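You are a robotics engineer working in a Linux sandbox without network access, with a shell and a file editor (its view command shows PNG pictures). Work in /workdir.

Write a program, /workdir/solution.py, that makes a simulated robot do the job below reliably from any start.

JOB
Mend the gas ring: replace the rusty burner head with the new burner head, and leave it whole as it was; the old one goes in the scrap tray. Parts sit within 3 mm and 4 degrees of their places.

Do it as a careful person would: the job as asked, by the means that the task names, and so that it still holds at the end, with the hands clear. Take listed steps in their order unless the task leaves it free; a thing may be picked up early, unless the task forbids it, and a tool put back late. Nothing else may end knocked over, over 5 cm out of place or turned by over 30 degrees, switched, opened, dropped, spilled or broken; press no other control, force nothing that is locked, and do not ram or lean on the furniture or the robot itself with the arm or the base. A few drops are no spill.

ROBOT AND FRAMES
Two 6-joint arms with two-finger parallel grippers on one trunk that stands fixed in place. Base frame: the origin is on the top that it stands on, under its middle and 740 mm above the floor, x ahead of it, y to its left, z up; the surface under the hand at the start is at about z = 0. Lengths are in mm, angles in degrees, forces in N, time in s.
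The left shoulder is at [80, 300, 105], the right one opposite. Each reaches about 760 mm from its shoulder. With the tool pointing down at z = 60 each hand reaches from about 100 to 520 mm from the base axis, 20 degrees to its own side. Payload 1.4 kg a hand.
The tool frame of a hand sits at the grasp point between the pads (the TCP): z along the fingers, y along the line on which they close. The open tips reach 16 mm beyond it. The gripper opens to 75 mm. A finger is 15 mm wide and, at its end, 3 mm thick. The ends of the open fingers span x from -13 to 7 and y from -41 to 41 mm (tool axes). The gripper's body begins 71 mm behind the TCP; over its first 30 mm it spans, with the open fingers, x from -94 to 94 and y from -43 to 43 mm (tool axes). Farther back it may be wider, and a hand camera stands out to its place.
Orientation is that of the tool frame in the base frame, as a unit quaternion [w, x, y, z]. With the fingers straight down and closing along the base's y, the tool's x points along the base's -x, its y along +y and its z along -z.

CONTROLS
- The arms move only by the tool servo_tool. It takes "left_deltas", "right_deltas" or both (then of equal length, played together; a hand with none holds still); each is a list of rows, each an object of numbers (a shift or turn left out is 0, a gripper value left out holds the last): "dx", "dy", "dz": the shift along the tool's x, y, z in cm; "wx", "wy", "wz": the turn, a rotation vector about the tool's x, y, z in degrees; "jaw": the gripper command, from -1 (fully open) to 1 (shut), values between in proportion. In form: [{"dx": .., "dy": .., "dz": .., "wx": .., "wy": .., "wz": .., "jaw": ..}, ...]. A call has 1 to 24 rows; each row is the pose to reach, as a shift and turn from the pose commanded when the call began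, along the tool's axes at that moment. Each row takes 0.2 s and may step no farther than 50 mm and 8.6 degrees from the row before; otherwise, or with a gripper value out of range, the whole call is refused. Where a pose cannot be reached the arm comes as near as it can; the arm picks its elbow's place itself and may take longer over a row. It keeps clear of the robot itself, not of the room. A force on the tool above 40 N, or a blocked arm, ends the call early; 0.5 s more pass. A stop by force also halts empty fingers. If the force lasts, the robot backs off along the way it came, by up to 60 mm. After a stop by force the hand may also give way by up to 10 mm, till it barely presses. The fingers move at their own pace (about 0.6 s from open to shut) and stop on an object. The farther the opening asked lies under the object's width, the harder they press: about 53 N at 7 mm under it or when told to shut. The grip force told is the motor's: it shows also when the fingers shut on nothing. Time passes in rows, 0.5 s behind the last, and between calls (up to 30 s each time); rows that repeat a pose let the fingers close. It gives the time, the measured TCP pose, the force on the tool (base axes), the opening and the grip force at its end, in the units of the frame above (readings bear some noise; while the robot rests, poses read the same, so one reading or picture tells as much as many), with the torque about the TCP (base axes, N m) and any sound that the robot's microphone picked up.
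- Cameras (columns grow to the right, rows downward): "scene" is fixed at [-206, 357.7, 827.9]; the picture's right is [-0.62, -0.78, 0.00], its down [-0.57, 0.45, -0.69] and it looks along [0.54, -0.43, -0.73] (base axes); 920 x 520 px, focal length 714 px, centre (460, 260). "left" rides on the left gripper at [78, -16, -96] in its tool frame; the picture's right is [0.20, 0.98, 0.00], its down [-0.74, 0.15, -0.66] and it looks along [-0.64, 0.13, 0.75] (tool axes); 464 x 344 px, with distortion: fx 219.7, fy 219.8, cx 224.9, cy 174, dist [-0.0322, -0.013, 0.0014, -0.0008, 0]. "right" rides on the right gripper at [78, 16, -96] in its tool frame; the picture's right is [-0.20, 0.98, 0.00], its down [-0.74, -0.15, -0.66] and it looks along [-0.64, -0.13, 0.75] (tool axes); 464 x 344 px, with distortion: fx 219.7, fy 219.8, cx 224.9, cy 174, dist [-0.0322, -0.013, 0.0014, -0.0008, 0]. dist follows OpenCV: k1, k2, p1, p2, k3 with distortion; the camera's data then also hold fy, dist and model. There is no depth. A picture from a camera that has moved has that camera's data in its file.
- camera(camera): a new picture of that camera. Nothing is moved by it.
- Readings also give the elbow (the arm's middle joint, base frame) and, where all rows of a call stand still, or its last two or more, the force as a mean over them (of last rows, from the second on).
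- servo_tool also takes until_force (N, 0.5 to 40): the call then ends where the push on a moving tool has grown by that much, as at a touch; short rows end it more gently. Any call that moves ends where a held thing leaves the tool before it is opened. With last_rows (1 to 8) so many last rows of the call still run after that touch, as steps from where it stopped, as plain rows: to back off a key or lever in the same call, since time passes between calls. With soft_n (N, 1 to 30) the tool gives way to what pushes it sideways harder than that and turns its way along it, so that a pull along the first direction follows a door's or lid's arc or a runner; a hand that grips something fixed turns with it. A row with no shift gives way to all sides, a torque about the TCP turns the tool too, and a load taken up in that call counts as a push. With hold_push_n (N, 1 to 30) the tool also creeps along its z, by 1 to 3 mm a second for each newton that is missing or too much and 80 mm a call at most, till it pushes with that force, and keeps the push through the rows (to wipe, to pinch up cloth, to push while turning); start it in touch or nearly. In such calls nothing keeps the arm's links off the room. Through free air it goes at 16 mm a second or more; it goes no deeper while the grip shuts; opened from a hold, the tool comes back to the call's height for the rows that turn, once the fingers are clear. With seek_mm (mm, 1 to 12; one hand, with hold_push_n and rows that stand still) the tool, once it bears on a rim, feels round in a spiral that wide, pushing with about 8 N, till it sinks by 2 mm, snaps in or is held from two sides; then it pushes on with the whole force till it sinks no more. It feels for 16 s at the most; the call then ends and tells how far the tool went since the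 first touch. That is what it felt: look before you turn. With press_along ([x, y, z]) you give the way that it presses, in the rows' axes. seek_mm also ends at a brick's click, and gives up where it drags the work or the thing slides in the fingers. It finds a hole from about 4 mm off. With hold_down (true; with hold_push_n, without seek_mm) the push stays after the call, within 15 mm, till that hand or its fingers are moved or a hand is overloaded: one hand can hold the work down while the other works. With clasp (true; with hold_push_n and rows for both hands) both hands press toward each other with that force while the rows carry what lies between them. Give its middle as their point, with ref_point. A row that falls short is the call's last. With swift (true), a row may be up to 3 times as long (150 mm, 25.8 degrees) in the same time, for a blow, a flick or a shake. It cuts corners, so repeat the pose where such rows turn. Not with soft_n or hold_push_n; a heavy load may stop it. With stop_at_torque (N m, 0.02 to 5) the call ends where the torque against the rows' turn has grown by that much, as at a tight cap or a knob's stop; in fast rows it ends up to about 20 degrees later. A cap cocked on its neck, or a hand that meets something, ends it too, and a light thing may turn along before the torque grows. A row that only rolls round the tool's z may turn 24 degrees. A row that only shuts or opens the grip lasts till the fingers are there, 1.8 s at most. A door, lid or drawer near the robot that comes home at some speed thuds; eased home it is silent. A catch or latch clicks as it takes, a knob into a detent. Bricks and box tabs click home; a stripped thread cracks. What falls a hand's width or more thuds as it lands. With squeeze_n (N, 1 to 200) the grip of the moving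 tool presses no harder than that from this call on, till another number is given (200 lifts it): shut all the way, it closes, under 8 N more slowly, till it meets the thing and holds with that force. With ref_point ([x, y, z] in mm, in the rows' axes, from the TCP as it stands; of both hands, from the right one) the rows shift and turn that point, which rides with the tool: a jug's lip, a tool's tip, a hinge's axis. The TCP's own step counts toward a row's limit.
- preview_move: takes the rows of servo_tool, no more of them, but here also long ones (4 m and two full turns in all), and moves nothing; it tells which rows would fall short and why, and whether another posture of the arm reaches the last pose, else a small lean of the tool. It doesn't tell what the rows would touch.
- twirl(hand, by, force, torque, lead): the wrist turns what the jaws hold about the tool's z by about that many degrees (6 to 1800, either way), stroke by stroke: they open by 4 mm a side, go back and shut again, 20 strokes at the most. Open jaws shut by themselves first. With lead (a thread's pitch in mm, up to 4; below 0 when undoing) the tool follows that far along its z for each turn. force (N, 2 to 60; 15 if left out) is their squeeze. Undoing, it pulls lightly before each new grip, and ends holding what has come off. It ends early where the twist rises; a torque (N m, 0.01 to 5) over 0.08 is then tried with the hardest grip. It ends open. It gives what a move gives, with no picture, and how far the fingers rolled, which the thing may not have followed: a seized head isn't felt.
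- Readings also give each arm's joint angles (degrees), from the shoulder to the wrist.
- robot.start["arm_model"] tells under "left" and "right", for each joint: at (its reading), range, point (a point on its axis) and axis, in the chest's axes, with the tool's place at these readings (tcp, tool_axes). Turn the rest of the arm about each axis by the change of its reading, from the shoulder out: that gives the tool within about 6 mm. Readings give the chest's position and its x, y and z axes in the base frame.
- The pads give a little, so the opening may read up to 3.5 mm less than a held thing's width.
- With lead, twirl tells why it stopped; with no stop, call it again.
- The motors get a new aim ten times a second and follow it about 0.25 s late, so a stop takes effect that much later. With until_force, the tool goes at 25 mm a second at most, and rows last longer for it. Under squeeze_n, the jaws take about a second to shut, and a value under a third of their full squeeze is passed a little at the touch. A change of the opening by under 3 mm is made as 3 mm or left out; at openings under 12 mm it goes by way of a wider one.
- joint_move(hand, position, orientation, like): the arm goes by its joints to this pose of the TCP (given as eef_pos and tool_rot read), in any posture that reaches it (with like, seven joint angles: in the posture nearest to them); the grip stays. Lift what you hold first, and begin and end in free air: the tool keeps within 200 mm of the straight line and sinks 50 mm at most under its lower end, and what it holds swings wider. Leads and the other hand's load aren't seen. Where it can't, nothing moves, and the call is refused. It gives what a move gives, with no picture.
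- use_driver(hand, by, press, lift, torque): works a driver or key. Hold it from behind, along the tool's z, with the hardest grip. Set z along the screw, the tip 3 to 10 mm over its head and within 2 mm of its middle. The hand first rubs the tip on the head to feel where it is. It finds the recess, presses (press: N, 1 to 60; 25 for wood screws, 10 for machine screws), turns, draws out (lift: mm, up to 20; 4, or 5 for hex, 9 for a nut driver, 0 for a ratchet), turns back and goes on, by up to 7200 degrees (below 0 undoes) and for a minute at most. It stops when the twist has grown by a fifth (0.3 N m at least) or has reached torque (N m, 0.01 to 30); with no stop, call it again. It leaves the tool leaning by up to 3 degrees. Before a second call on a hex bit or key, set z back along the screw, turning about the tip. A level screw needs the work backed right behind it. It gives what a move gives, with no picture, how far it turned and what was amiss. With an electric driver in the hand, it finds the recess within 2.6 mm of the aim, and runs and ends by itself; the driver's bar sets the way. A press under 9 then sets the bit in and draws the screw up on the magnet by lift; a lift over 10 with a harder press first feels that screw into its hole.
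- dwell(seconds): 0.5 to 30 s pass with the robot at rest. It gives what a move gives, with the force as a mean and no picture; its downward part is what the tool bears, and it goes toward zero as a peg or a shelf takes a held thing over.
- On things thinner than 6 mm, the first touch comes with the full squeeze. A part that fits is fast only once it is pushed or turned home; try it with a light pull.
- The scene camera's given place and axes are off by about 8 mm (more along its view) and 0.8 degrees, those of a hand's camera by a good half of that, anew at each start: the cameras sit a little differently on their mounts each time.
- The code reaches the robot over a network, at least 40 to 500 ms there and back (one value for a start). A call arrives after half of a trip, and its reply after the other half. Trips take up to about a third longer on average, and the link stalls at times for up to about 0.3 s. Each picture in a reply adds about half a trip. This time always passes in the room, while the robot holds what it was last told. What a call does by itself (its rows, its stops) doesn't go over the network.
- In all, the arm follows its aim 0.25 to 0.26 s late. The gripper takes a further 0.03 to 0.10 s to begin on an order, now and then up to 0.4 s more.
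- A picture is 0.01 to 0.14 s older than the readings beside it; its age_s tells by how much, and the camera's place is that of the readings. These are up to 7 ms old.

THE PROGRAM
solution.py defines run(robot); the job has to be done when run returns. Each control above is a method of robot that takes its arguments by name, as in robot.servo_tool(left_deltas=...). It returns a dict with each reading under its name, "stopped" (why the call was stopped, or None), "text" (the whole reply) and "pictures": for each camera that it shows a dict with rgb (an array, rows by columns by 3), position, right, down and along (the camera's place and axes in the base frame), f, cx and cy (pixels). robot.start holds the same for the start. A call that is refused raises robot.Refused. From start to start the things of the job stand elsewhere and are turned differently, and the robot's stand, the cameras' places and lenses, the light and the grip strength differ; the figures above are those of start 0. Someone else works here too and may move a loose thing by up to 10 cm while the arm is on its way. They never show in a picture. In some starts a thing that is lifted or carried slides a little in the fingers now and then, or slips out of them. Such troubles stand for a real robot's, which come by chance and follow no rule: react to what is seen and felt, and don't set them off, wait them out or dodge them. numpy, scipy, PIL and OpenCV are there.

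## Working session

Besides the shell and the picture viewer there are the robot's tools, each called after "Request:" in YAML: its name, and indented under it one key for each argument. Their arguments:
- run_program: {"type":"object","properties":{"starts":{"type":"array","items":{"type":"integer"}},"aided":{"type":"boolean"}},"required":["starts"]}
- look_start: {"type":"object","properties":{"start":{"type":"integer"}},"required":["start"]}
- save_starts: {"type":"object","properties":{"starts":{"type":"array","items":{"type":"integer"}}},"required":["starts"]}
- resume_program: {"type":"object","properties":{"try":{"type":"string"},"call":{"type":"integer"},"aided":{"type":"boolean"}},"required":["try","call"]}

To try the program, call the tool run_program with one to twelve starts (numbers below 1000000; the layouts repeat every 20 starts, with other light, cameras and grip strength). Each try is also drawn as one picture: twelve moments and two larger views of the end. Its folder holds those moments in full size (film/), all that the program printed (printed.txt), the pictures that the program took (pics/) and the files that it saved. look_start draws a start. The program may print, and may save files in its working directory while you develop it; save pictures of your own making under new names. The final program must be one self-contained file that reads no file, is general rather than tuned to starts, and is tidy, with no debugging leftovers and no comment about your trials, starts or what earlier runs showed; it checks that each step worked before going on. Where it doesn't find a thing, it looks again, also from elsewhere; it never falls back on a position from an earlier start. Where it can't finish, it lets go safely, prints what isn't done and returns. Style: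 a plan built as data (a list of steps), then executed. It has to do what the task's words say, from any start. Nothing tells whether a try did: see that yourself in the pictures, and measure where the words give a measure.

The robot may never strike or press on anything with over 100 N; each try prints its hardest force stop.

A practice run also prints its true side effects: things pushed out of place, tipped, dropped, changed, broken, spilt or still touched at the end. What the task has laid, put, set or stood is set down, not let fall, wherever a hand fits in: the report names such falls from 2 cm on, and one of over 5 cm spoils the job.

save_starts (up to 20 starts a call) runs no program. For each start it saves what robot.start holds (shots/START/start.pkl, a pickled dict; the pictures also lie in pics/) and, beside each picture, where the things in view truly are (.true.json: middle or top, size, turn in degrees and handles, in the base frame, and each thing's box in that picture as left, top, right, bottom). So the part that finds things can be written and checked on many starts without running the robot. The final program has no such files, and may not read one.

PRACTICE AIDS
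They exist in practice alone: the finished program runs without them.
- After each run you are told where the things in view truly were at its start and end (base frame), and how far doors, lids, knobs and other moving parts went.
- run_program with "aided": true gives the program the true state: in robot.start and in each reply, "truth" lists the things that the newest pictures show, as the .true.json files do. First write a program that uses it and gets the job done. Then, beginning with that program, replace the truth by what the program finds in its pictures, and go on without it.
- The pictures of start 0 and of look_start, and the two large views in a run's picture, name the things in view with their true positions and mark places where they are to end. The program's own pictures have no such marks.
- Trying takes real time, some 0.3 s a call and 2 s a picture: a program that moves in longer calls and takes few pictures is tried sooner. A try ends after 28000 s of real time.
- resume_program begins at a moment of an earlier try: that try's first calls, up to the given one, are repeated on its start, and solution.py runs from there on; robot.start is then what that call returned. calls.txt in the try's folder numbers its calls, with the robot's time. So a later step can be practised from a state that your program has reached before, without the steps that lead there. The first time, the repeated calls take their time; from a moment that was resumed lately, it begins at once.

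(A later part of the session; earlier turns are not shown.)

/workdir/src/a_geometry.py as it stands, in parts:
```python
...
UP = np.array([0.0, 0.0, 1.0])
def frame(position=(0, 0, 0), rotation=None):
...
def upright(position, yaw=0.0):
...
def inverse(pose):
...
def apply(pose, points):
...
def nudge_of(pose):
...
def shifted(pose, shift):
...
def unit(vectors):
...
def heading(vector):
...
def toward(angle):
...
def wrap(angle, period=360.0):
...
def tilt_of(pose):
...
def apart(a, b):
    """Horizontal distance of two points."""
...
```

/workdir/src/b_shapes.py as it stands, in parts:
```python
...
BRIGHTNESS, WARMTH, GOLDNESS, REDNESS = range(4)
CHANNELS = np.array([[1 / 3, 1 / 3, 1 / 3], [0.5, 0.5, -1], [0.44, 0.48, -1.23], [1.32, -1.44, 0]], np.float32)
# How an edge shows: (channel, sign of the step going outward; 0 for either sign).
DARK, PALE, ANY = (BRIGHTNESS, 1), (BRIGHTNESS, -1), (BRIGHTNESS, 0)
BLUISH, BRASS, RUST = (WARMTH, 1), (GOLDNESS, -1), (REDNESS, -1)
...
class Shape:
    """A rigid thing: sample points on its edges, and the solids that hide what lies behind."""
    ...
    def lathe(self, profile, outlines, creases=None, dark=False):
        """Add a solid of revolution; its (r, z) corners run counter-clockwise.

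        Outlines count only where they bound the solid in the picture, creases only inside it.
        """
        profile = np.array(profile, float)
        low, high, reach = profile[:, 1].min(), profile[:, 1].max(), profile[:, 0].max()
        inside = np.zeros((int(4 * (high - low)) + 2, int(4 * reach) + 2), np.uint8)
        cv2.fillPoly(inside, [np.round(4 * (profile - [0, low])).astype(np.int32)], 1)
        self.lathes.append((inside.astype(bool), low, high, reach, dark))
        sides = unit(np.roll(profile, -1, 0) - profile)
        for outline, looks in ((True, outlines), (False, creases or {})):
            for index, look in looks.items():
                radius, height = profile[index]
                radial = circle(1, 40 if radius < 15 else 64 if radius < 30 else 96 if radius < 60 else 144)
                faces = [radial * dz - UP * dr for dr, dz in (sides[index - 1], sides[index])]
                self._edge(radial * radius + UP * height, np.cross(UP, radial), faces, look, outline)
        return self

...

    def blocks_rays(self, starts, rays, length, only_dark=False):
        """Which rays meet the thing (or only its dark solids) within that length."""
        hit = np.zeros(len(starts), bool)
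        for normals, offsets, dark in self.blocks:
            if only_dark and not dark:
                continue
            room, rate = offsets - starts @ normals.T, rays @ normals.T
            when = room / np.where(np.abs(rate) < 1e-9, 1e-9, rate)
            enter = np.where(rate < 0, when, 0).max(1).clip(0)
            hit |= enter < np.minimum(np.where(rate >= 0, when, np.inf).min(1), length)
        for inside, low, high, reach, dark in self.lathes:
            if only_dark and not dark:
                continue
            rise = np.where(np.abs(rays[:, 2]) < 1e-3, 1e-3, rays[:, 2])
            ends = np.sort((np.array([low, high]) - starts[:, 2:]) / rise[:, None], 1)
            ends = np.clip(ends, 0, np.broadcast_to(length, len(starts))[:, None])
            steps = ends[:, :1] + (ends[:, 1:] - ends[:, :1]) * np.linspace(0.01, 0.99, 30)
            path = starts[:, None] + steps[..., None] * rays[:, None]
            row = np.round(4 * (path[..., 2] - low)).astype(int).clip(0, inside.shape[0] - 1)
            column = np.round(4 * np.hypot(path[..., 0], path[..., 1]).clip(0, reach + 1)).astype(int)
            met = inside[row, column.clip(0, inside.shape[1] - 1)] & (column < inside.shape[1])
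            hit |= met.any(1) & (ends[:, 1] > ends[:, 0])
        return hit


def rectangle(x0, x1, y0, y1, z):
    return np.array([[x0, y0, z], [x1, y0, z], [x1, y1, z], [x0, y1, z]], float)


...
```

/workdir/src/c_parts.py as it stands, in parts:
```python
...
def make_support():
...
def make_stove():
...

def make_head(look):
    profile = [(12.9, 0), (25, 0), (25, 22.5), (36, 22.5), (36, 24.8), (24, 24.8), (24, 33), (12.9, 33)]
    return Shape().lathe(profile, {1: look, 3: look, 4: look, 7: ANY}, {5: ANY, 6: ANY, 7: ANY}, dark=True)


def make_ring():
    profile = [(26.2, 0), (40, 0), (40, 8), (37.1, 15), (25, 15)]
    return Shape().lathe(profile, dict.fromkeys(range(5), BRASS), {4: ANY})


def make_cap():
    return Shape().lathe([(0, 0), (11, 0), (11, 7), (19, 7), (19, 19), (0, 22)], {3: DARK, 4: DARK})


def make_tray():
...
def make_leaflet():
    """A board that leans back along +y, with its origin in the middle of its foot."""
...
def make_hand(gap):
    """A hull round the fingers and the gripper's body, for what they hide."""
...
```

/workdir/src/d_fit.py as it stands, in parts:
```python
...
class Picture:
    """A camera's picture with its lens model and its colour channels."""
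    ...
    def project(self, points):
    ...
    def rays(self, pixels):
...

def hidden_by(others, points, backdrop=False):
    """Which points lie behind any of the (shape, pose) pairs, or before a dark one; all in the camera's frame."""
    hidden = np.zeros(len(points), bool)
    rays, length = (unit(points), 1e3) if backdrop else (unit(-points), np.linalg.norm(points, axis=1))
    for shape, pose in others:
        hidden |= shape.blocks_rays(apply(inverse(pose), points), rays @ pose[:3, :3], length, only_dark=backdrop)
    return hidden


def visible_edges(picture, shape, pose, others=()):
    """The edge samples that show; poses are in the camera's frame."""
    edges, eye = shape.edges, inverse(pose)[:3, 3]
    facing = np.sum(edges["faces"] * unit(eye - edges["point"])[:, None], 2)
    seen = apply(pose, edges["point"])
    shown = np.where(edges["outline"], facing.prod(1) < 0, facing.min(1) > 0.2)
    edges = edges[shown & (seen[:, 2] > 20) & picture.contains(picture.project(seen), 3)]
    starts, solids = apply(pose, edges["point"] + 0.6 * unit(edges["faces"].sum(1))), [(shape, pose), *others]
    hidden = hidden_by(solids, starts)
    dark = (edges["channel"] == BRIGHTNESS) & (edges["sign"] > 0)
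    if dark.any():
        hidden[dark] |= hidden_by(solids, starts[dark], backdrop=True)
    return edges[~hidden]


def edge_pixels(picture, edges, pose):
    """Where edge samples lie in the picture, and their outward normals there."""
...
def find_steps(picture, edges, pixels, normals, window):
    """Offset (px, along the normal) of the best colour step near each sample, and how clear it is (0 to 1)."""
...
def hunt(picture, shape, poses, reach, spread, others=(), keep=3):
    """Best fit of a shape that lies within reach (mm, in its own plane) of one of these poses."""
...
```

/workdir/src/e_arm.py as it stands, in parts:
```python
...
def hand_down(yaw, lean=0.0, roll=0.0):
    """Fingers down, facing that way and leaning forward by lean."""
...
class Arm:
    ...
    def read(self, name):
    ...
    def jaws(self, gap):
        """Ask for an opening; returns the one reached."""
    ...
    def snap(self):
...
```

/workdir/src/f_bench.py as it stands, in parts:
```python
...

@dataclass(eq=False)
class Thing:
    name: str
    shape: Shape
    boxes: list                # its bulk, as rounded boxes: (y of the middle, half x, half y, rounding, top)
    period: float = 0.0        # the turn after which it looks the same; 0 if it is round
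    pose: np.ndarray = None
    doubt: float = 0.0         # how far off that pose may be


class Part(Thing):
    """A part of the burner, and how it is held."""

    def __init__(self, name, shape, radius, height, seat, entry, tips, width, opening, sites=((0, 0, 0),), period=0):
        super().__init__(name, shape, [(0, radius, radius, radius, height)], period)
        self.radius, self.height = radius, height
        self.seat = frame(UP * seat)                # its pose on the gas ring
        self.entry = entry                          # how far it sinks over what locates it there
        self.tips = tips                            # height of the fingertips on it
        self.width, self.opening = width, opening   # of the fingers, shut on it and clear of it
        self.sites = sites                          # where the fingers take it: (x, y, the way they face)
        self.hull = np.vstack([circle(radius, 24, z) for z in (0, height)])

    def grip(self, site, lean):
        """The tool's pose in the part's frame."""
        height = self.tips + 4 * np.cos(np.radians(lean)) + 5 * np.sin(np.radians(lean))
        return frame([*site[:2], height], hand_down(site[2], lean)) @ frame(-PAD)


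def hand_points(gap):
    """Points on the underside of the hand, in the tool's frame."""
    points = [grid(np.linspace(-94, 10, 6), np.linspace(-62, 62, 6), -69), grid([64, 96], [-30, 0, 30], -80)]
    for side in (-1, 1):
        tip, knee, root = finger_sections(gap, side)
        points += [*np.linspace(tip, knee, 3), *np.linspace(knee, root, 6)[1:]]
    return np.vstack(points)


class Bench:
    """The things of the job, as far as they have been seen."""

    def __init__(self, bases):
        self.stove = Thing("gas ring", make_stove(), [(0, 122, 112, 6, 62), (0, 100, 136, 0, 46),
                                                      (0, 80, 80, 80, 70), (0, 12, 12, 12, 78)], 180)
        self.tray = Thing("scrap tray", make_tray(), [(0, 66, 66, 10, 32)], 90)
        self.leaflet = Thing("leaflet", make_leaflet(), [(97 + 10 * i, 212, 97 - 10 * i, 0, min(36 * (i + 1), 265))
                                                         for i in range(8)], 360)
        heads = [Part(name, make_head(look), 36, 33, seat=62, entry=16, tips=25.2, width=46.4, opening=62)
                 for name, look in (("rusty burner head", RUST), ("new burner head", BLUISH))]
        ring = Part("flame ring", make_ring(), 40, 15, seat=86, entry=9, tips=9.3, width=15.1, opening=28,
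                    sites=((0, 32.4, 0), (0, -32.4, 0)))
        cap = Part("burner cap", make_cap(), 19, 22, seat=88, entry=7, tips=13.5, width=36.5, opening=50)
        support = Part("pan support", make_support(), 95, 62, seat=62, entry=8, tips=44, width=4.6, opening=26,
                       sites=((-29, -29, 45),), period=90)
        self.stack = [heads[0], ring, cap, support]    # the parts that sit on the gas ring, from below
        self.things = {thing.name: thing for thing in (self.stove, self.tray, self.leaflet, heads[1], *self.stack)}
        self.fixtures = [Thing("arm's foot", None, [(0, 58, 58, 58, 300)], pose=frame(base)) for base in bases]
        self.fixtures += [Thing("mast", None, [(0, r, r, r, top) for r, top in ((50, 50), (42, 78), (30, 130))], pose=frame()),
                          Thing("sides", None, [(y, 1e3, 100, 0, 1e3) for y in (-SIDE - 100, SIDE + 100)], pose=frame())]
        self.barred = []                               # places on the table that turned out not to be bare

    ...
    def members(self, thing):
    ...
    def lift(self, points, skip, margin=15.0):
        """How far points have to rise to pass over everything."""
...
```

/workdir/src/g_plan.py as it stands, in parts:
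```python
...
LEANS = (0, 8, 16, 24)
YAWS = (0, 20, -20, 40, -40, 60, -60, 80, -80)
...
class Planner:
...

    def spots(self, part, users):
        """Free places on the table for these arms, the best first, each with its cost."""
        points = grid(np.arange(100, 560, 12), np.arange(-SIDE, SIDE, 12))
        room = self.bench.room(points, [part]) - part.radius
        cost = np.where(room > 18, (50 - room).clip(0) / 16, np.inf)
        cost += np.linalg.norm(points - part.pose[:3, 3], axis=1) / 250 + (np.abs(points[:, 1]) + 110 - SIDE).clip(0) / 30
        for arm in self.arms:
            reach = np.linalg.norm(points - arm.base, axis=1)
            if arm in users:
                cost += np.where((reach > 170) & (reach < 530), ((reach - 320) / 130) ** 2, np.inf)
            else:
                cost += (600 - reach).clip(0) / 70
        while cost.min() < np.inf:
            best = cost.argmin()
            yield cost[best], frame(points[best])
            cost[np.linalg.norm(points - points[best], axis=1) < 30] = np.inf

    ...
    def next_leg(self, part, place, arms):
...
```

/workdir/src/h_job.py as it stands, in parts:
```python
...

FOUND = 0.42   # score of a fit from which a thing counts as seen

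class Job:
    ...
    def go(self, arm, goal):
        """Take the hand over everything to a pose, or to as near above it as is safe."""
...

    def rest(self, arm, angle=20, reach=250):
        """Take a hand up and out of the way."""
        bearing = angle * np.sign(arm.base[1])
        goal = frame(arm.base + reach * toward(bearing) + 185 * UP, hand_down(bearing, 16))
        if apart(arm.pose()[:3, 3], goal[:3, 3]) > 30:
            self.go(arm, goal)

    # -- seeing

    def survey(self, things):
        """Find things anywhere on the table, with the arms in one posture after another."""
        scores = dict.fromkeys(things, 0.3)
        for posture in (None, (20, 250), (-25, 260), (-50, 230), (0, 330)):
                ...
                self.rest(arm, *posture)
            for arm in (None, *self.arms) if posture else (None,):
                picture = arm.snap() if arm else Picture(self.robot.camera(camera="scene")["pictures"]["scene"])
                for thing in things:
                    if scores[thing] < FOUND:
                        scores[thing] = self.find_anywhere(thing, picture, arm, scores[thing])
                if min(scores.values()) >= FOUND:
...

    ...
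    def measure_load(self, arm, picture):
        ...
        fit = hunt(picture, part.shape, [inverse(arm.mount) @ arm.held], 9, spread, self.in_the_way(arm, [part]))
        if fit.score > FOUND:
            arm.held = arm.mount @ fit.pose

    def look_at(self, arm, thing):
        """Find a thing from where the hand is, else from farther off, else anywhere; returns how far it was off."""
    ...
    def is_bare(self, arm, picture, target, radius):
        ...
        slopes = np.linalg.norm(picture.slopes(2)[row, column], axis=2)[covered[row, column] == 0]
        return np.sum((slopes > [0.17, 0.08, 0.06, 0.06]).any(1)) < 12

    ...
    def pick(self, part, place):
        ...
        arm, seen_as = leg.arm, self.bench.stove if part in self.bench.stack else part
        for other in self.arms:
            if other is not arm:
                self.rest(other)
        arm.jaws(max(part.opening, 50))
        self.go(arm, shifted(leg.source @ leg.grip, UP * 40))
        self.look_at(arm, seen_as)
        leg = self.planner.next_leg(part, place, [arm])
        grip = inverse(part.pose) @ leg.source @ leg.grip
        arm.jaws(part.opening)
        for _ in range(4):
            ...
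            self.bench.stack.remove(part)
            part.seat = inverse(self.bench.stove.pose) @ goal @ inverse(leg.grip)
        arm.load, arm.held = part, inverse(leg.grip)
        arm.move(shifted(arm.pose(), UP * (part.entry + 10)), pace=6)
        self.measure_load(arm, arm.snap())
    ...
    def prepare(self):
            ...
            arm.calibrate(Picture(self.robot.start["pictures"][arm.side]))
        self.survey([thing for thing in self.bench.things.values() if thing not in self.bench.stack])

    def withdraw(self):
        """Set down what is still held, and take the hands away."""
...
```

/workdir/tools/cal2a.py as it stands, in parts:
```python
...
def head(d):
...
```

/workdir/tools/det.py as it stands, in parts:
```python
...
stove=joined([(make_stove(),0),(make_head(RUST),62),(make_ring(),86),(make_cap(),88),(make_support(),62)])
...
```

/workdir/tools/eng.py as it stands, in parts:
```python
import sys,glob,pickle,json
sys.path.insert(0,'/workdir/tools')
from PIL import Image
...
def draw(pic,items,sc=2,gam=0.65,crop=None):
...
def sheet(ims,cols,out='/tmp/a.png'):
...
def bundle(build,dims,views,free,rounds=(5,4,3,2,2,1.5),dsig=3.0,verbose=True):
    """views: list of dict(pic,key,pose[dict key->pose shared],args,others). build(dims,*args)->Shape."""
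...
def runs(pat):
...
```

```bash
cd /workdir; export OMP_NUM_THREADS=1 OPENBLAS_NUM_THREADS=1; cat >> tools/eng.py <<'E'
SH={'pan support':make_support(),'gas ring':make_stove(),'flame ring':make_ring(),'burner cap':make_cap(),'scrap tray':make_tray(),'leaflet':make_leaflet(),'new burner head':make_head(BLUISH),'rusty burner head':make_head(RUST)}
def views(pat,names,ctx=('measure_load','recognise','check')):
    out=[]
    for run,L,F in runs(pat):
        seen={}
        for x in F:
            if x[1] in names and x[-1] in ctx: seen[x[0],x[1]]=x
        for x in seen.values():
            rep=L[x[0]][1]; h=list(rep['pictures'])[0]
            gap=next(r[h+'_finger_gap'] for _,r in L[x[0]::-1] if h+'_finger_gap' in r)
            oth=[(make_hand(gap) if n=='hand' else SH[n],p) for n,p in x[5]]
            out.append(dict(pic=Picture(rep['pictures'][h]),key=(run,x[0],x[1]),pose=x[2],others=oth,name=x[1],ctx=x[-1],score=x[3],prior=x[6],spread0=x[7],count=x[4]))
    return out
E
cat > /tmp/t5.py <<'E'
import sys; sys.path.insert(0,'/workdir/tools')
from eng import *
V=views('008_*',('new burner head','rusty burner head')); print(len(V))
for v in V: v['args']=(v['name'],); v['spread']=[3,3,3,3,3,0.01]
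def build(d,name,parts=None):
    look=BLUISH if 'new' in name else RUST
    p=[(12.9,0),(d['rb'],0),(d['rb'],d['z1']),(36,d['z1']),(36,d['z2']),(24,d['z2']),(d['rc'],d['zc']),(d['rc2'],33),(d['ri2'],33),(d['ri'],d['zi'])]
    return Shape().lathe(p,{1:look,3:look,4:look,9:ANY},{6:ANY,7:ANY,9:ANY},dark=True)
d=dict(rb=25,z1=22.5,z2=24.8,rc=24,zc=32,rc2=22,ri2=14,ri=12.9,zi=32)
d,P=bundle(build,d,V,['rb','z1','z2','rc','zc','rc2','ri','zi'],rounds=(3,2,2,1.5,1.5))
# per-edge statistics
for name in ('new burner head','rusty burner head'):
    sh=build(d,name); st={}
    for v in V:
        if v['name']!=name: continue
        pose=P[v['key']]; e=visible_edges(v['pic'],sh,pose,v['others']); px,n=edge_pixels(v['pic'],e,pose); o,c=find_steps(v['pic'],e,px,n,1.5)
        for ee,oo,cc in zip(e,o,c): st.setdefault((round(float(np.hypot(*ee['point'][:2])),1),round(float(ee['point'][2]),1),bool(ee['outline'])),[]).append((oo,cc))
    print(name)
    for k,a in st.items(): a=np.array(a); print('  ',k,len(a),'clear %.2f agree %.2f off %.2f'%(a[:,1].mean(),(a[:,1]*np.exp(-.5*(a[:,0]/.7)**2)).mean(),np.average(a[:,0],weights=a[:,1]+1e-6)))
pickle.dump((d,P),open('/tmp/head.pkl','wb'))
E
python /tmp/t5.py
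```

```text
58
score 0.64 min 0.34 rb=25.98(0.07) z1=21.06(0.11) z2=24.02(0.14) rc=24.10(0.07) zc=30.91(0.11) rc2=21.99(0.04) ri=12.81(0.03) zi=31.37(0.08)
new burner head
   (36.0, 21.1, True) 1154 clear 0.17 agree 0.13 off -0.32
   (36.0, 24.0, True) 1415 clear 0.51 agree 0.47 off 0.05
   (12.8, 31.4, True) 334 clear 1.00 agree 0.86 off 0.02
   (24.1, 30.9, False) 651 clear 0.98 agree 0.95 off 0.01
   (22.0, 33.0, False) 1124 clear 0.69 agree 0.63 off 0.09
   (12.8, 31.4, False) 566 clear 1.00 agree 0.97 off 0.02
   (26.0, 0.0, True) 537 clear 0.14 agree 0.11 off 0.32
rusty burner head
   (26.0, 0.0, True) 319 clear 1.00 agree 0.86 off -0.05
   (36.0, 21.1, True) 1007 clear 0.84 agree 0.73 off 0.04
   (36.0, 24.0, True) 1192 clear 1.00 agree 0.95 off 0.00
   (12.8, 31.4, True) 277 clear 0.98 agree 0.76 off -0.32
   (24.1, 30.9, False) 575 clear 0.93 agree 0.88 off -0.01
   (22.0, 33.0, False) 982 clear 0.56 agree 0.46 off 0.03
   (12.8, 31.4, False) 495 clear 0.90 agree 0.83 off -0.03
```

```bash
cd /workdir; export OMP_NUM_THREADS=1 OPENBLAS_NUM_THREADS=1; python - <<'E'
def sub(f,a,b,c=1):
    s=open(f).read(); assert a in s,(f,a); open(f,'w').write(s.replace(a,b,c))
s=open('src/c_parts.py').read()
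i=s.index('def make_head'); j=s.index('def make_ring')
s=s[:i]+'''def make_head(look):
    profile = [(12.8, 0), (26, 0), (26, 21), (36, 21), (36, 24), (24, 24), (24, 31), (22, 33), (14.4, 33), (12.8, 31.4)]
    return Shape().lathe(profile, {1: look, 3: look, 4: look, 9: ANY}, {6: ANY, 7: ANY, 9: ANY}, dark=True)


'''+s[j:]
open('src/c_parts.py','w').write(s)
s=open('src/b_shapes.py').read()
i=s.index('    def blocks_rays'); j=s.index('def rectangle')
s=s[:i]+'''    def meets(self, starts, rays):
        """How far rays go till they meet the thing: its other solids (first row) and its dark ones (second row)."""
        first = np.full((2, len(starts)), np.inf)
        for normals, offsets, dark in self.blocks:
            room, rate = offsets - starts @ normals.T, rays @ normals.T
            when = room / np.where(np.abs(rate) < 1e-9, 1e-9, rate)
            enter = np.where(rate < 0, when, 0).max(1).clip(0)
            enter[enter >= np.where(rate >= 0, when, np.inf).min(1)] = np.inf
            first[int(dark)] = np.minimum(first[int(dark)], enter)
        for inside, low, high, reach, dark in self.lathes:
            rise = np.where(np.abs(rays[:, 2]) < 1e-3, 1e-3, rays[:, 2])
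            ends = np.sort((np.array([low, high]) - starts[:, 2:]) / rise[:, None], 1)
            level = np.maximum(np.linalg.norm(rays[:, :2], axis=1, keepdims=True), 1e-3)
            nearest = -np.sum(starts[:, :2] * rays[:, :2], 1, keepdims=True) / level ** 2
            ends = np.clip(ends, nearest - reach / level, nearest + reach / level).clip(0)
            steps = ends[:, :1] + (ends[:, 1:] - ends[:, :1]) * np.linspace(0.01, 0.99, 30)
            path = starts[:, None] + steps[..., None] * rays[:, None]
            row = np.round(4 * (path[..., 2] - low)).astype(int).clip(0, inside.shape[0] - 1)
            column = np.round(4 * np.hypot(path[..., 0], path[..., 1])).astype(int).clip(0, inside.shape[1] - 1)
            met = inside[row, column] & (ends[:, 1:] > ends[:, :1])
            first[int(dark)] = np.minimum(first[int(dark)], np.where(met, steps, np.inf).min(1))
        return first


'''+s[j:]
open('src/b_shapes.py','w').write(s)
s=open('src/d_fit.py').read()
i=s.index('def hidden_by'); j=s.index('def visible_edges')
s=s[:i]+'''def cast(solids, starts, rays):
    """Shape.meets for several (shape, pose) pairs."""
    first = np.full((2, len(starts)), np.inf)
    for shape, pose in solids:
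        first = np.minimum(first, shape.meets(apply(inverse(pose), starts), rays @ pose[:3, :3]))
    return first


def hidden_by(solids, points):
    """Which points lie behind any of the (shape, pose) pairs; all in the camera's frame."""
    return cast(solids, points, unit(-points)).min(0) < np.linalg.norm(points, axis=1)


'''+s[j:]
s=s.replace('''    if dark.any():
        hidden[dark] |= hidden_by(solids, starts[dark], backdrop=True)
''','''    if dark.any():
        hidden[dark] |= cast(solids, starts[dark], unit(starts[dark])).argmin(0) == 1    # dark before dark
''')
open('src/d_fit.py','w').write(s)
sub('src/b_shapes.py','int(4 * reach) + 2)','int(4 * reach) + 3)')
E
cat > /tmp/t6.py <<'E'
import sys; sys.path.insert(0,'/workdir/tools')
import eng
from eng import *
np.set_printoptions(precision=2,suppress=True,linewidth=200)
for g in (1,1.6,2.2):
    eng.CHANNELS[1]=np.array([.5,.5,-1])*g
    V=views('008_*',('new burner head',)); out={}
    for v in V:
        f=hunt(v['pic'],SH[v['name']],[v['prior']],9,v['spread0'],v['others']); out.setdefault(v['ctx'],[]).append(f.score)
    print(g,{k:np.percentile(a,[0,25,50,100]) for k,a in out.items()})
eng.CHANNELS[1]=[.5,.5,-1]
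V=[v for v in views('008_*',('burner cap',)) if v['count']>20]; print(len(V))
for v in V: v['spread']=[3,3,3,2,2,0.01]
def build(d):
    p=[(0,0),(11,0),(11,7),(d['r1'],d['z1']),(19,d['z1']+1),(19,d['z2']-1),(d['r2'],d['z2']),(0,22)]
    p=[(0,0),(11,0),(11,7),(d['r1'],d['z1']),(d['r2'],d['z2']),(0,22)]
    return Shape().lathe(p,{3:DARK,4:DARK},{4:ANY})
d,P=bundle(build,dict(r1=19,z1=7,r2=19,z2=19),V,['r2','z2'],rounds=(3,2,2,1.5,1.5))
sh=build(d); st={}
for v in V:
    pose=P[v['key']]; e=visible_edges(v['pic'],sh,pose,v['others']); px,n=edge_pixels(v['pic'],e,pose); o,c=find_steps(v['pic'],e,px,n,2.5)
    for ee,oo,cc in zip(e,o,c): st.setdefault((round(float(np.hypot(*ee['point'][:2])),1),round(float(ee['point'][2]),1),bool(ee['outline'])),[]).append((oo,cc))
for k,a in st.items(): a=np.array(a); print('  ',k,len(a),'clear %.2f agree %.2f off %.2f'%(a[:,1].mean(),(a[:,1]*np.exp(-.5*(a[:,0]/.7)**2)).mean(),np.average(a[:,0],weights=a[:,1]+1e-6)))
ims=[]
for v in views('008_*',('burner cap',),('check',)):
    pose=v['prior']; f=hunt(v['pic'],sh,[pose],5,v['spread0'],v['others']); print(v['key'],'%.2f'%f.score,f.count,nudge_of(inverse(pose)@f.pose))
    c=np.round(v['pic'].project(pose[:3,3])).astype(int); ims.append(draw(v['pic'],[(sh,f.pose,v['others'])],sc=4,crop=(c[0]-40,c[1]-30,c[0]+40,c[1]+50)))
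sheet(ims,5)
E
python /tmp/t6.py
```

```text
1 {'recognise': array([0.  , 0.  , 0.54, 0.65]), 'measure_load': array([0.43, 0.49, 0.5 , 0.68]), 'check': array([0.34, 0.38, 0.41, 0.44])}
1.6 {'recognise': array([0.  , 0.  , 0.7 , 0.76]), 'measure_load': array([0.54, 0.59, 0.61, 0.77]), 'check': array([0.41, 0.45, 0.5 , 0.54])}
2.2 {'recognise': array([0.  , 0.  , 0.72, 0.77]), 'measure_load': array([0.62, 0.67, 0.69, 0.79]), 'check': array([0.5 , 0.54, 0.59, 0.64])}
45
score 0.69 min 0.39 r2=19.11(0.06) z2=18.41(0.12)
   (19.1, 18.4, True) 1176 clear 0.99 agree 0.91 off 0.04
   (19.1, 18.4, False) 976 clear 0.52 agree 0.42 off 0.14
   (19.0, 7.0, True) 796 clear 0.86 agree 0.81 off 0.03
('008_start0', 60, 'burner cap') 0.95 85 [-0.74 -2.01  1.56 -0.4  -0.45  0.  ]
('008_start0', 245, 'burner cap') 0.61 53 [ 0.23  1.    0.8  -0.82 -2.13 -0.  ]
('008_start2', 49, 'burner cap') 0.85 86 [ 0.14 -1.7  -0.3   0.12 -1.02  0.  ]
('008_start2', 229, 'burner cap') 0.61 57 [ 0.18  0.63  0.09  0.08 -0.57  0.  ]
('008_start3', 54, 'burner cap') 0.92 85 [ 0.31  0.35 -0.92  0.32 -0.31 -0.  ]
('008_start3', 195, 'burner cap') 0.61 54 [ 0.11  0.55  1.2   1.03 -2.31  0.  ]
('008_start5', 52, 'burner cap') 0.86 87 [-0.68  0.97 -1.78  0.44 -0.43 -0.  ]
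('008_start5', 257, 'burner cap') 0.65 55 [ 0.98  0.55  0.03  0.32 -0.49  0.  ]
('008_start6', 59, 'burner cap') 0.90 85 [ 1.18  0.41  2.51  0.55 -1.49  0.  ]
```

View /tmp/a.png

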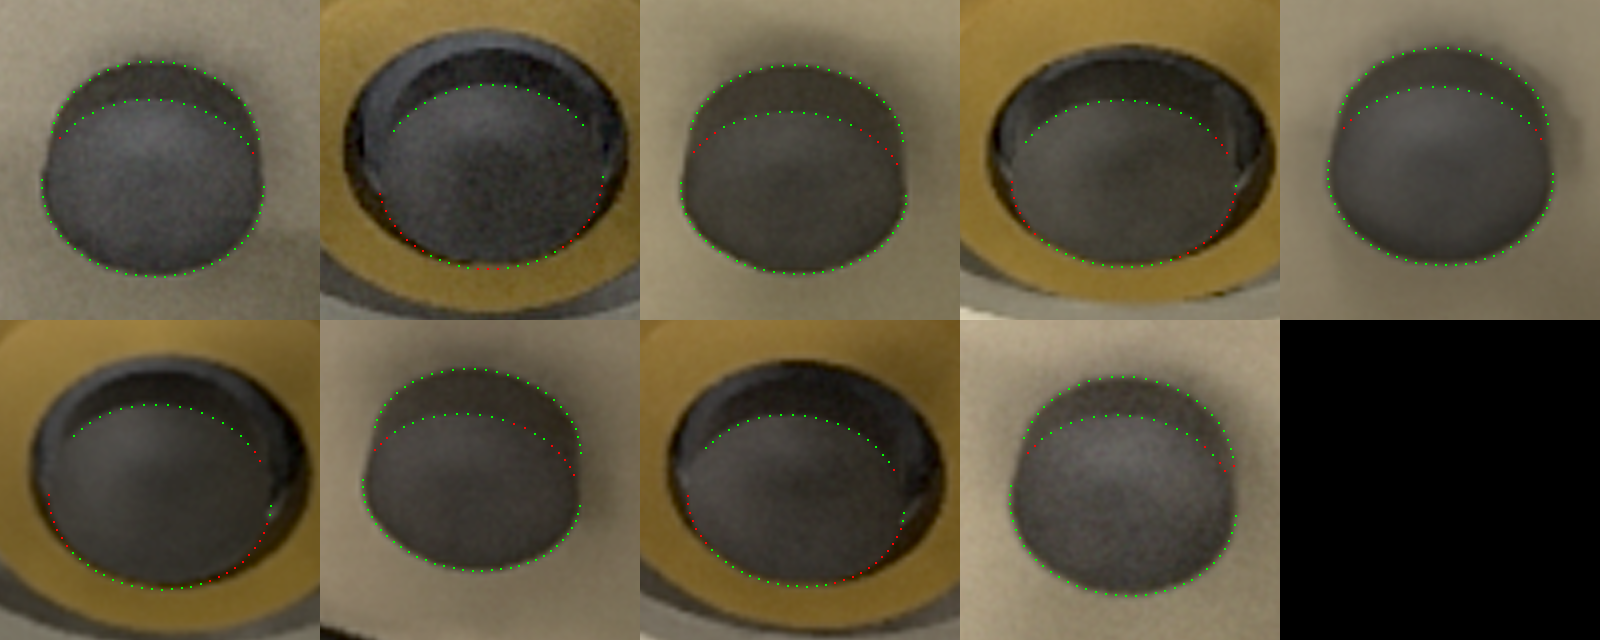

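```bash
cd /workdir; export OMP_NUM_THREADS=1 OPENBLAS_NUM_THREADS=1; cat > tools/ed.py <<'E'
def sub(f,a,b,c=1):
    f='/workdir/'+f; s=open(f).read(); assert a in s,(f,a); open(f,'w').write(s.replace(a,b,c))
def between(f,a,b,new):
    """replace from the start of a up to the start of b (None: end)"""
    f='/workdir/'+f; s=open(f).read(); i=s.index(a); j=len(s) if b is None else s.index(b,i+1); open(f,'w').write(s[:i]+new+s[j:])
E
python - <<'E'
import sys; sys.path.insert(0,'tools')
from ed import *
sub('src/c_parts.py','(19, 19), (0, 22)], {3: DARK, 4: DARK})','(19, 18.4), (0, 22)], {3: DARK, 4: DARK}, {4: ANY})')
sub('src/b_shapes.py','[0.5, 0.5, -1]','[1, 1, -2]')
sub('src/h_job.py','[0.17, 0.08, 0.06, 0.06]','[0.17, 0.16, 0.06, 0.06]')
sub('src/f_bench.py','tips=25.2','tips=24.8')
sub('src/f_bench.py','tips=9.3','tips=8.5')
sub('src/f_bench.py','''        self.hull =''','''        self.taken = None                           # the grip with which it was last taken
        self.hull =''')
between('src/g_plan.py','@dataclass','    def spots','''@dataclass
class Leg:
    """One carry by one arm."""
    cost: float
    arm: Arm = None
    grip: np.ndarray = None      # the tool's pose in the part's frame
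    place: Thing = None          # where the part goes; None for the table
    target: np.ndarray = None


def cheapest(legs):
    return min(legs, key=lambda leg: leg.cost, default=Leg(np.inf))


class Planner:
    def __init__(self, bench, arms):
        self.bench, self.arms = bench, arms

    def turn_for(self, arm, part, grip, pose, place, turns=None, reluctance=0.0):
        """Turn a grip about the part's axis so that the hand has room and reach; returns (cost, turn)."""
        ahead = wrap(arm.bearing(pose[:3, 3]) - heading(-(pose @ grip)[:3, 0]))
        skip, hand = [part, *self.bench.members(place)], hand_points(part.opening)
        options = []
        for angle in turns or [*(ahead + np.array(YAWS)), *[0] * bool(reluctance)]:
            turned, askew = pose @ upright(0, angle), abs(wrap(angle - ahead))
            clearance = self.bench.clearance(apply(turned @ grip, hand), skip)
            if clearance > 3 and askew < 85:
                options.append((max(0, 25 - clearance) / 6 + askew / 60 + reluctance * bool(angle), angle))
        best = np.inf, 0
        for cost, angle in sorted(options)[:4]:
            if cost < best[0]:
                turned = pose @ upright(0, angle)
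                points = np.vstack([apply(turned @ grip, hand), apply(turned, part.hull)])
                rise = max(35, self.bench.lift(points, [part]))
                slack = min(arm.slack(shifted(turned @ grip, UP * height)) for height in (0, rise))
                best = min(best, (cost + max(0, 12 - slack) / 6 if slack > 2 else np.inf, angle))
        return best[0], upright(0, best[1])

    def takes(self, arm, part, pose, place):
        """The ways in which an arm can take a part from a pose, as legs that lead nowhere yet."""
        ways = [(part.grip(site, lean), part.turns) for site in part.sites for lean in LEANS]
        if part.taken is not None:
            ways.append((part.taken, [0]))
        legs = []
        for grip, turns in ways:
            cost, turned = self.turn_for(arm, part, grip, pose, place, turns)
            legs.append(Leg(cost + ((173 - tilt_of(grip)) / part.leeway) ** 2, arm, turned @ grip))
        return sorted((leg for leg in legs if leg.cost < np.inf), key=lambda leg: leg.cost)

    def lead(self, takes, part, place, pose):
        """The best of these takes for setting the part down at a pose; on the gas ring, turned as it was."""
        turns, reluctance = (part.turns, float(part.taken is not None)) if place is self.bench.stove else (None, 0)
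        best = Leg(np.inf)
        for take in takes:
            if take.cost < best.cost:
                cost, turned = self.turn_for(take.arm, part, take.grip, pose, place, turns, reluctance)
                best = cheapest([best, Leg(take.cost + cost, take.arm, take.grip, place, pose @ turned)])
        return best

''')
between('src/f_bench.py','    def __init__(self, name, shape, radius','        self.taken','''    def __init__(self, name, shape, radius, height, seat, entry, tips, width, opening,
                 sites=((0, 0, 0),), leeway=11, period=0):
        super().__init__(name, shape, [(0, radius, radius, radius, height)], period)
        self.radius, self.height = radius, height
        self.seat = frame(UP * seat)                # its pose on the gas ring
        self.entry = entry                          # how far it sinks over what locates it there
        self.tips = tips                            # height of the fingertips on it
        self.width, self.opening = width, opening   # of the fingers, shut on it and clear of it
        self.sites = sites                          # where the fingers take it: (x, y, the way they face)
        self.leeway = leeway                        # how far the hand may well lean on it
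        self.turns = period and list(range(0, 360, period))
''')
sub('src/f_bench.py','(0, -32.4, 0)))','(0, -32.4, 0)), leeway=7)')
f='src/h_job.py'
sub(f,'FOUND = 0.42','FOUND = 0.45')
sub(f,'''        if fit.score > FOUND:
            arm.held = arm.mount @ fit.pose
''','''        slid = nudge_of(inverse(arm.held) @ arm.mount @ fit.pose)
        if fit.score > FOUND and slid @ fit.weight @ slid > 0.2 * fit.count:
            arm.held = arm.mount @ fit.pose
''')
sub(f,'shifted(leg.source @ leg.grip, UP * 40)','shifted(part.pose @ leg.grip, UP * 40)')
sub(f,'''        leg = self.planner.next_leg(part, place, [arm])
        grip = inverse(part.pose) @ leg.source @ leg.grip
''','''        grip = self.planner.next_leg(part, place, [arm]).grip
''')
sub(f,'''            part.seat = inverse(self.bench.stove.pose) @ goal @ inverse(leg.grip)
        arm.load, arm.held = part, inverse(leg.grip)
''','''        arm.load, arm.held, part.taken = part, inverse(grip), grip
''')
sub(f,'''        self.survey([thing for thing in self.bench.things.values() if thing not in self.bench.stack])
''','''        self.survey([thing for thing in self.bench.things.values() if thing not in self.bench.stack])
        self.look_at(self.view(self.bench.stove.pose[:3, 3] + 120 * UP), self.bench.stove)
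''')
sub(f,'''    # -- seeing
''','''    def make_way(self, arm):
        for other in self.arms:
            if other is not arm:
                self.rest(other)

    def view(self, point):
        """Bring the nearer hand to where its camera has a point in view; returns that arm."""
        arm = min(self.arms, key=lambda arm: apart(arm.base, point))
        bearing = arm.bearing(point)
        reach = np.clip(apart(arm.base, point) - 40, 190, 450)
        self.make_way(arm)
        self.go(arm, frame(arm.base + reach * toward(bearing) + (point[2] + 45) * UP, hand_down(bearing, 12)))
        return arm

    # -- seeing
''')
sub(f,'''        for other in self.arms:
            if other is not arm:
                self.rest(other)
        arm.jaws(max''','''        self.make_way(arm)
        arm.jaws(max''')
sub(f,'''            arm.snap()
            self.rest(arm)
''','''            arm.snap()
            self.view(part.pose[:3, 3] + 100 * UP).snap()
            self.rest(arm)
''')
E
tools/mk.sh exp/dbg.py; cat tools/simplan.py; sed -n 1,24p tools/det.py
```

```text
from eng import *
import time
from multiprocessing import Pool
cv2.setNumThreads(1)
class R: pass
def world(s):
    d=load(s%20); r=R(); r.start=d; rd=dict(d); arms=[Arm(r,h,rd) for h in('left','right')]
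    b=Bench([a.base for a in arms]); t=truth(s%20)
    if s>=20:
        g=np.random.default_rng(s)
        while True:
            t={n:dict(truth(int(g.integers(20)))[n]) for n in ('pan support','gas ring','scrap tray','leaflet','new burner head')}
            for n in t: t[n]['centre']=np.array(t[n]['centre'])+g.normal(0,15,3); t[n]['yaw']+=g.normal(0,2)
            c=Bench([a.base for a in arms]); Q=lambda n,m=None:upright([*t[n]['centre'][:2],0],t[m or n]['yaw'])
            c.note(c.leaflet,Q('leaflet')@frame([0,-96,0]))
            if c.room(apply(Q('pan support','gas ring'),grid([-120,0,120],[-110,0,110])),[]).min()<20: continue
            c.note(c.stove,Q('pan support','gas ring'))
            if c.room(apply(Q('scrap tray'),grid([-65,0,65],[-65,0,65])),[]).min()<25: continue
            c.note(c.tray,Q('scrap tray'))
            if c.room(Q('new burner head')[None,:3,3],[]).min()>62: break
    P=lambda n:upright([*t[n]['centre'][:2],0],t[n]['yaw'])
    b.note(b.stove,upright([*t['pan support']['centre'][:2],0],t['gas ring']['yaw'])); b.note(b.tray,P('scrap tray'),20); b.note(b.leaflet,P('leaflet')@frame([0,-96,0]),20); b.note(b.things['new burner head'],P('new burner head'),20)
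    return b,arms
def one(s):
    b,arms=world(s); pl=Planner(b,arms); out=f'{s:2d}'; t0=time.time(); marks=[]
    for name,place in [('pan support',None),('burner cap',None),('flame ring',None),('rusty burner head',b.tray),('new burner head',b.stove),('flame ring',b.stove),('burner cap',b.stove),('pan support',b.stove)]:
        p=b.things[name]
        for k in range(3):
            try: leg=pl.next_leg(p,place,arms)
            except Failure as e: out+=' FAIL '+name; return out,marks,b
            lean=180-tilt_of(leg.grip); dy=[wrap(heading(-(x@leg.grip)[:3,0])-leg.arm.bearing(x[:3,3])) for x in (leg.source,leg.target)]
            out+=f' |{name[:3]} {leg.arm.side[0].upper()}{lean:.0f} {leg.cost:.1f} {dy[0]:.0f}/{dy[1]:.0f}'+(f' ({leg.target[0,3]:.0f},{leg.target[1,3]:.0f})' if leg.place is None else '')
            if p in b.stack: b.stack.remove(p)
            if name.startswith('new') and k==0: marks.append((p.pose[:2,3],36,(90,90,255)))
            b.note(p,leg.target)
            if leg.place is None: marks.append((leg.target[:2,3],p.radius,(0,0,0) if place is None else (255,0,0)))
            if leg.place is b.stove: b.stack.append(p)
            if leg.place is place: break
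    return out+f' {time.time()-t0:.0f}s',marks,b
if __name__=='__main__':
    ims=[]
    lo,hi=map(int,sys.argv[1:3])
    for s,(r,marks,b) in enumerate(Pool(2).imap(one,range(lo,hi)),lo):
        if s>=20 and 'FAIL' not in r: continue
        print(r); G=grid(np.arange(700,-70,-4.),np.arange(650,-600,-4.))
        for t in b.things.values(): t.doubt=0
        im=np.where((b.room(G,[])<=0)[:,None],150,240).repeat(3,1).astype(np.uint8).reshape(193,-1,3).copy()
        for c,rad,col in marks: cv2.circle(im,(int((650-c[1])/4),int((700-c[0])/4)),rad//4,col,1)
        cv2.putText(im,str(s),(3,15),0,0.5,(0,0,0),1); im[:,0]=0; im[0]=0; ims.append(im)
    sheet(ims,5)
from eng import *
import time
from multiprocessing import Pool
cv2.setNumThreads(1)
def seek(picture, camera, shape, period, places, reach, others=(), yaws=None):
    eye = inverse(camera); spread=[10,10,4,1.5,1.5,6 if period else .01]
    yaws = np.arange(0, period or 1, 22.5) if yaws is None else yaws
    fit = hunt(picture, shape, [eye @ upright(p, yaw) for p in places for yaw in yaws], reach, spread, others, keep=8)
    if period and fit.count:
        fit = hunt(picture, shape, [fit.pose @ upright((0,0,0), yaw) for yaw in np.arange(0, period, 6)], 10, spread, others)
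    return fit
stove=joined([(make_stove(),0),(make_head(RUST),62),(make_ring(),86),(make_cap(),88),(make_support(),62)])
T={'stove':(stove,180,'pan support'),'head':(make_head(BLUISH),0,'new burner head'),'tray':(make_tray(),90,'scrap tray'),'leaf':(make_leaflet(),360,'leaflet')}
def one(s):
    d=load(s); p=Picture(d['pictures']['scene']); t=truth(s); out=f'{s:2d}'
    for k,(sh,per,name) in T.items():
        t0=time.time(); W=upright([*t[name]['centre'][:2],0],t[name]['yaw'])
        if k=='leaf': W=W@frame([0,-96,0]); f=seek(p,p.told,sh,per,grid(np.arange(400,701,120),np.arange(-300,400,120)),60,yaws=np.arange(-110,-69,6))
        else: f=seek(p,p.told,sh,per,grid(np.arange(110,601,120),np.arange(-480,481,120)),60)
        P=p.told@f.pose; e=apart(P[:3,3],W[:3,3])
        out+=f' | {k} {f.score:.2f} n{f.count:3d} e{e:4.0f} y{wrap(heading(P[:3,0])-t[name]["yaw"],per or 1):4.0f} {time.time()-t0:.1f}s'
    return out
if __name__=='__main__':
    for r in Pool(2).imap(one,range(20)): print(r)
```

```bash
cd /workdir/tools; export OMP_NUM_THREADS=1 OPENBLAS_NUM_THREADS=1; sed -i 's/(leg.source,leg.target)/(p.pose,leg.target)/; s/            b.note(p,leg.target)/            p.pose=None; b.note(p,leg.target); p.taken=leg.grip/' simplan.py; python det.py | awk -F'|' '{print $1,$3,$4}' | cut -c1-90 | paste - -; python simplan.py 0 20 | sed -E 's/ \([-0-9,]*\)//g' | cut -c1-230
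```

```text
 0   head 0.79 n230 e   5 y   0 1.2s   tray 0.71 n 96 e   7 y  -1 1.5s 	 1   head 0.44 n232 e 395 y  -0 1.0s   tray 0.78 n 96 e  16 y  -1 1.6s 
 2   head 0.80 n229 e   9 y   0 1.2s   tray 0.99 n 96 e   8 y  -0 1.5s 	 3   head 0.79 n225 e  18 y  -0 1.3s   tray 0.74 n 96 e  19 y  -2 1.7s 
 4   head 0.49 n229 e  14 y  -0 1.2s   tray 0.70 n 96 e  25 y   1 1.5s 	 5   head 0.77 n229 e   7 y   0 1.2s   tray 0.65 n 96 e   9 y   2 1.5s 
 6   head 0.84 n232 e  16 y  -0 1.1s   tray 0.53 n 96 e  11 y  -1 1.6s 	 7   head 0.82 n230 e  23 y  -0 1.2s   tray 0.81 n 96 e  34 y  -0 1.4s 
 8   head 0.77 n230 e   9 y  -0 1.2s   tray 0.33 n 96 e  13 y  -2 1.4s 	 9   head 0.69 n226 e  16 y   0 1.2s   tray 0.75 n 96 e  23 y   2 1.4s 
10   head 0.82 n231 e  13 y   0 1.2s   tray 0.74 n 96 e  12 y  -1 1.4s 	11   head 0.84 n234 e  15 y  -0 1.2s   tray 0.44 n 96 e  14 y  -3 1.5s 
12   head 0.81 n229 e  12 y  -0 1.3s   tray 0.46 n 96 e   9 y  -1 1.6s 	13   head 0.75 n229 e  21 y  -0 1.2s   tray 0.31 n 96 e 376 y -34 1.5s 
14   head 0.83 n214 e   7 y   0 1.3s   tray 0.40 n 96 e  11 y   0 1.7s 	15   head 0.91 n208 e  15 y   0 1.0s   tray 0.81 n 96 e  31 y  -1 1.6s 
16   head 0.68 n222 e   1 y  -0 0.7s   tray 0.63 n 96 e   2 y  -1 1.6s 	17   head 0.69 n225 e  12 y   0 1.2s   tray 0.76 n 96 e  10 y   0 1.4s 
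18   head 0.62 n227 e  31 y   0 1.0s   tray 0.73 n 96 e  41 y   0 1.7s 	19   head 0.82 n231 e  26 y  -0 1.1s   tray 0.81 n 96 e  34 y   1 1.6s 
 0 |pan L8 2.0 -13/0 |bur L8 1.7 0/0 |fla L8 3.2 0/20 |rus L8 1.9 0/0 |rus R8 0.3 20/0 |new L8 0.0 0/0 |fla L8 0.6 20/0 |bur L8 0.0 0/0 |pan L8 0.2 0/-13 6s
 1 |pan L8 2.0 26/-0 |bur L16 3.3 0/-20 |fla L8 3.3 0/40 |rus R16 0.7 0/0 |new R16 0.7 0/0 |fla L8 0.9 40/0 |bur L16 1.2 -20/0 |pan L8 0.8 -0/26 4s
 2 |pan L8 1.7 -23/0 |bur L8 3.4 0/40 |fla L8 4.5 0/-60 |rus R24 2.4 0/0 |new R24 2.4 -0/0 |fla L8 1.0 -60/0 |bur L8 1.2 40/0 |pan L8 0.6 0/-23 5s
 3 |pan L8 1.8 -29/0 |bur L8 2.5 0/-20 |fla L8 3.4 0/20 |rus R16 0.7 0/0 |new R16 0.7 0/0 |fla L8 0.4 20/0 |bur L8 0.6 -20/0 |pan L8 0.6 0/-29 4s
 4 |pan L8 3.0 -13/0 |bur L8 2.4 0/20 |fla L8 4.1 0/0 |rus L8 1.1 0/0 |rus R8 0.0 0/0 |new L8 1.0 -20/0 |fla L8 0.0 0/0 |bur L8 0.9 20/0 |pan L8 0.3 0/-13 6s
 5 |pan L8 1.7 -28/-0 |bur L8 2.4 0/20 |fla L8 4.2 0/-60 |rus R16 0.8 -0/0 |new R16 0.8 0/0 |fla L8 1.0 -60/0 |bur L8 0.3 20/0 |pan L8 0.6 -0/-28 4s
 6 |pan L8 1.4 -14/0 |bur L8 3.3 -0/40 |fla L8 4.4 -0/-60 |rus R24 2.4 0/0 |new L8 0.0 0/0 |fla L8 1.0 -60/-0 |bur L8 1.3 40/-0 |pan L8 0.2 0/-14 5s
 7 |pan L8 2.2 -42/0 |bur L8 2.9 -0/0 |fla L8 2.9 -0/40 |rus R24 2.4 0/0 |new L16 0.7 0/-0 |fla L8 0.7 40/-0 |bur L8 1.4 0/-0 |pan L8 1.1 0/-42 5s
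 8 |pan L8 2.7 -35/0 |bur R16 1.8 0/0 |fla R8 1.9 0/0 |rus R16 0.7 0/0 |new R8 1.2 60/0 |fla R8 0.3 0/0 |bur R8 0.6 0/0 |pan L8 1.1 0/-35 4s
 9 |pan L8 1.4 -16/0 |bur L8 3.2 0/-20 |fla L8 4.2 0/-60 |rus R16 0.7 0/0 |new R16 1.0 20/0 |fla L8 1.0 -60/0 |bur L8 1.3 -20/0 |pan L8 0.3 0/-16 4s
10 |pan L8 1.6 -10/0 |bur L16 3.7 0/-60 |fla L8 4.9 0/-60 |rus R24 2.4 -0/0 |new L8 0.1 0/0 |fla L8 1.5 -60/0 |bur L16 1.7 -60/0 |pan L8 0.5 0/-10 5s
11 |pan L8 2.0 -35/0 |bur L8 2.8 0/-40 |fla R16 4.4 -20/0 |rus R16 1.0 -0/0 |new L8 0.0 0/0 |fla R16 2.5 0/-20 |bur L8 0.7 -40/0 |pan L8 0.8 0/-35 5s
12 |pan L8 3.7 40/-0 |bur L16 2.5 0/-20 |fla L8 3.9 -0/-60 |rus L8 1.0 -0/0 |rus R8 0.0 0/0 |new L8 0.0 0/0 |fla L8 1.0 -60/-0 |bur L16 1.0 -20/0 |pan L8 1.1 -0/40 6s
13 |pan L8 1.3 6/0 |bur L8 3.1 0/0 |fla L8 3.3 0/20 |rus R24 2.4 -0/0 |new L16 0.7 0/0 |fla L8 0.8 20/0 |bur L8 1.0 0/0 |pan L8 0.1 0/6 4s
14 |pan L8 1.7 18/-0 |bur L8 2.7 0/0 |fla L8 3.6 0/20 |rus R16 1.0 0/0 |new R16 3.0 60/0 |fla L8 0.8 20/0 |bur L8 0.1 0/0 |pan L8 0.4 -0/18 4s
15 |pan L8 7.6 74/0 |bur L8 2.1 0/-20 |fla L8 1.6 0/0 |rus L8 3.9 0/0 |rus R8 0.3 0/-20 |new L8 1.4 20/-0 |fla L8 0.0 0/0 |bur L8 0.9 -20/0 |pan L8 2.6 0/74 6s
16 |pan L8 2.2 37/0 |bur L8 1.9 0/0 |fla L8 3.6 0/-60 |rus R16 0.8 0/0 |new R16 0.8 0/0 |fla L8 1.0 -60/0 |bur L8 0.7 0/-0 |pan L8 0.9 0/37 4s
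17 |pan L8 1.8 -29/0 |bur L8 2.9 0/40 |fla L8 5.2 0/-60 |rus R16 2.0 0/-0 |new L8 0.0 0/0 |fla L8 1.0 -60/0 |bur L8 0.7 40/0 |pan L8 0.7 0/-29 4s
18 |pan L8 1.3 -7/0 |bur L8 2.2 0/20 |fla L8 2.3 0/0 |rus R8 0.1 0/0 |new R8 0.1 -0/0 |fla L8 0.0 0/0 |bur L8 0.5 20/0 |pan L8 0.1 0/-7 4s
19 |pan L8 1.9 -23/0 |bur L16 2.7 0/-20 |fla L8 4.0 0/-60 |rus R24 3.0 0/0 |new L8 0.0 0/0 |fla L8 1.0 -60/0 |bur L16 1.0 -20/0 |pan L8 0.6 0/-23 5s
```

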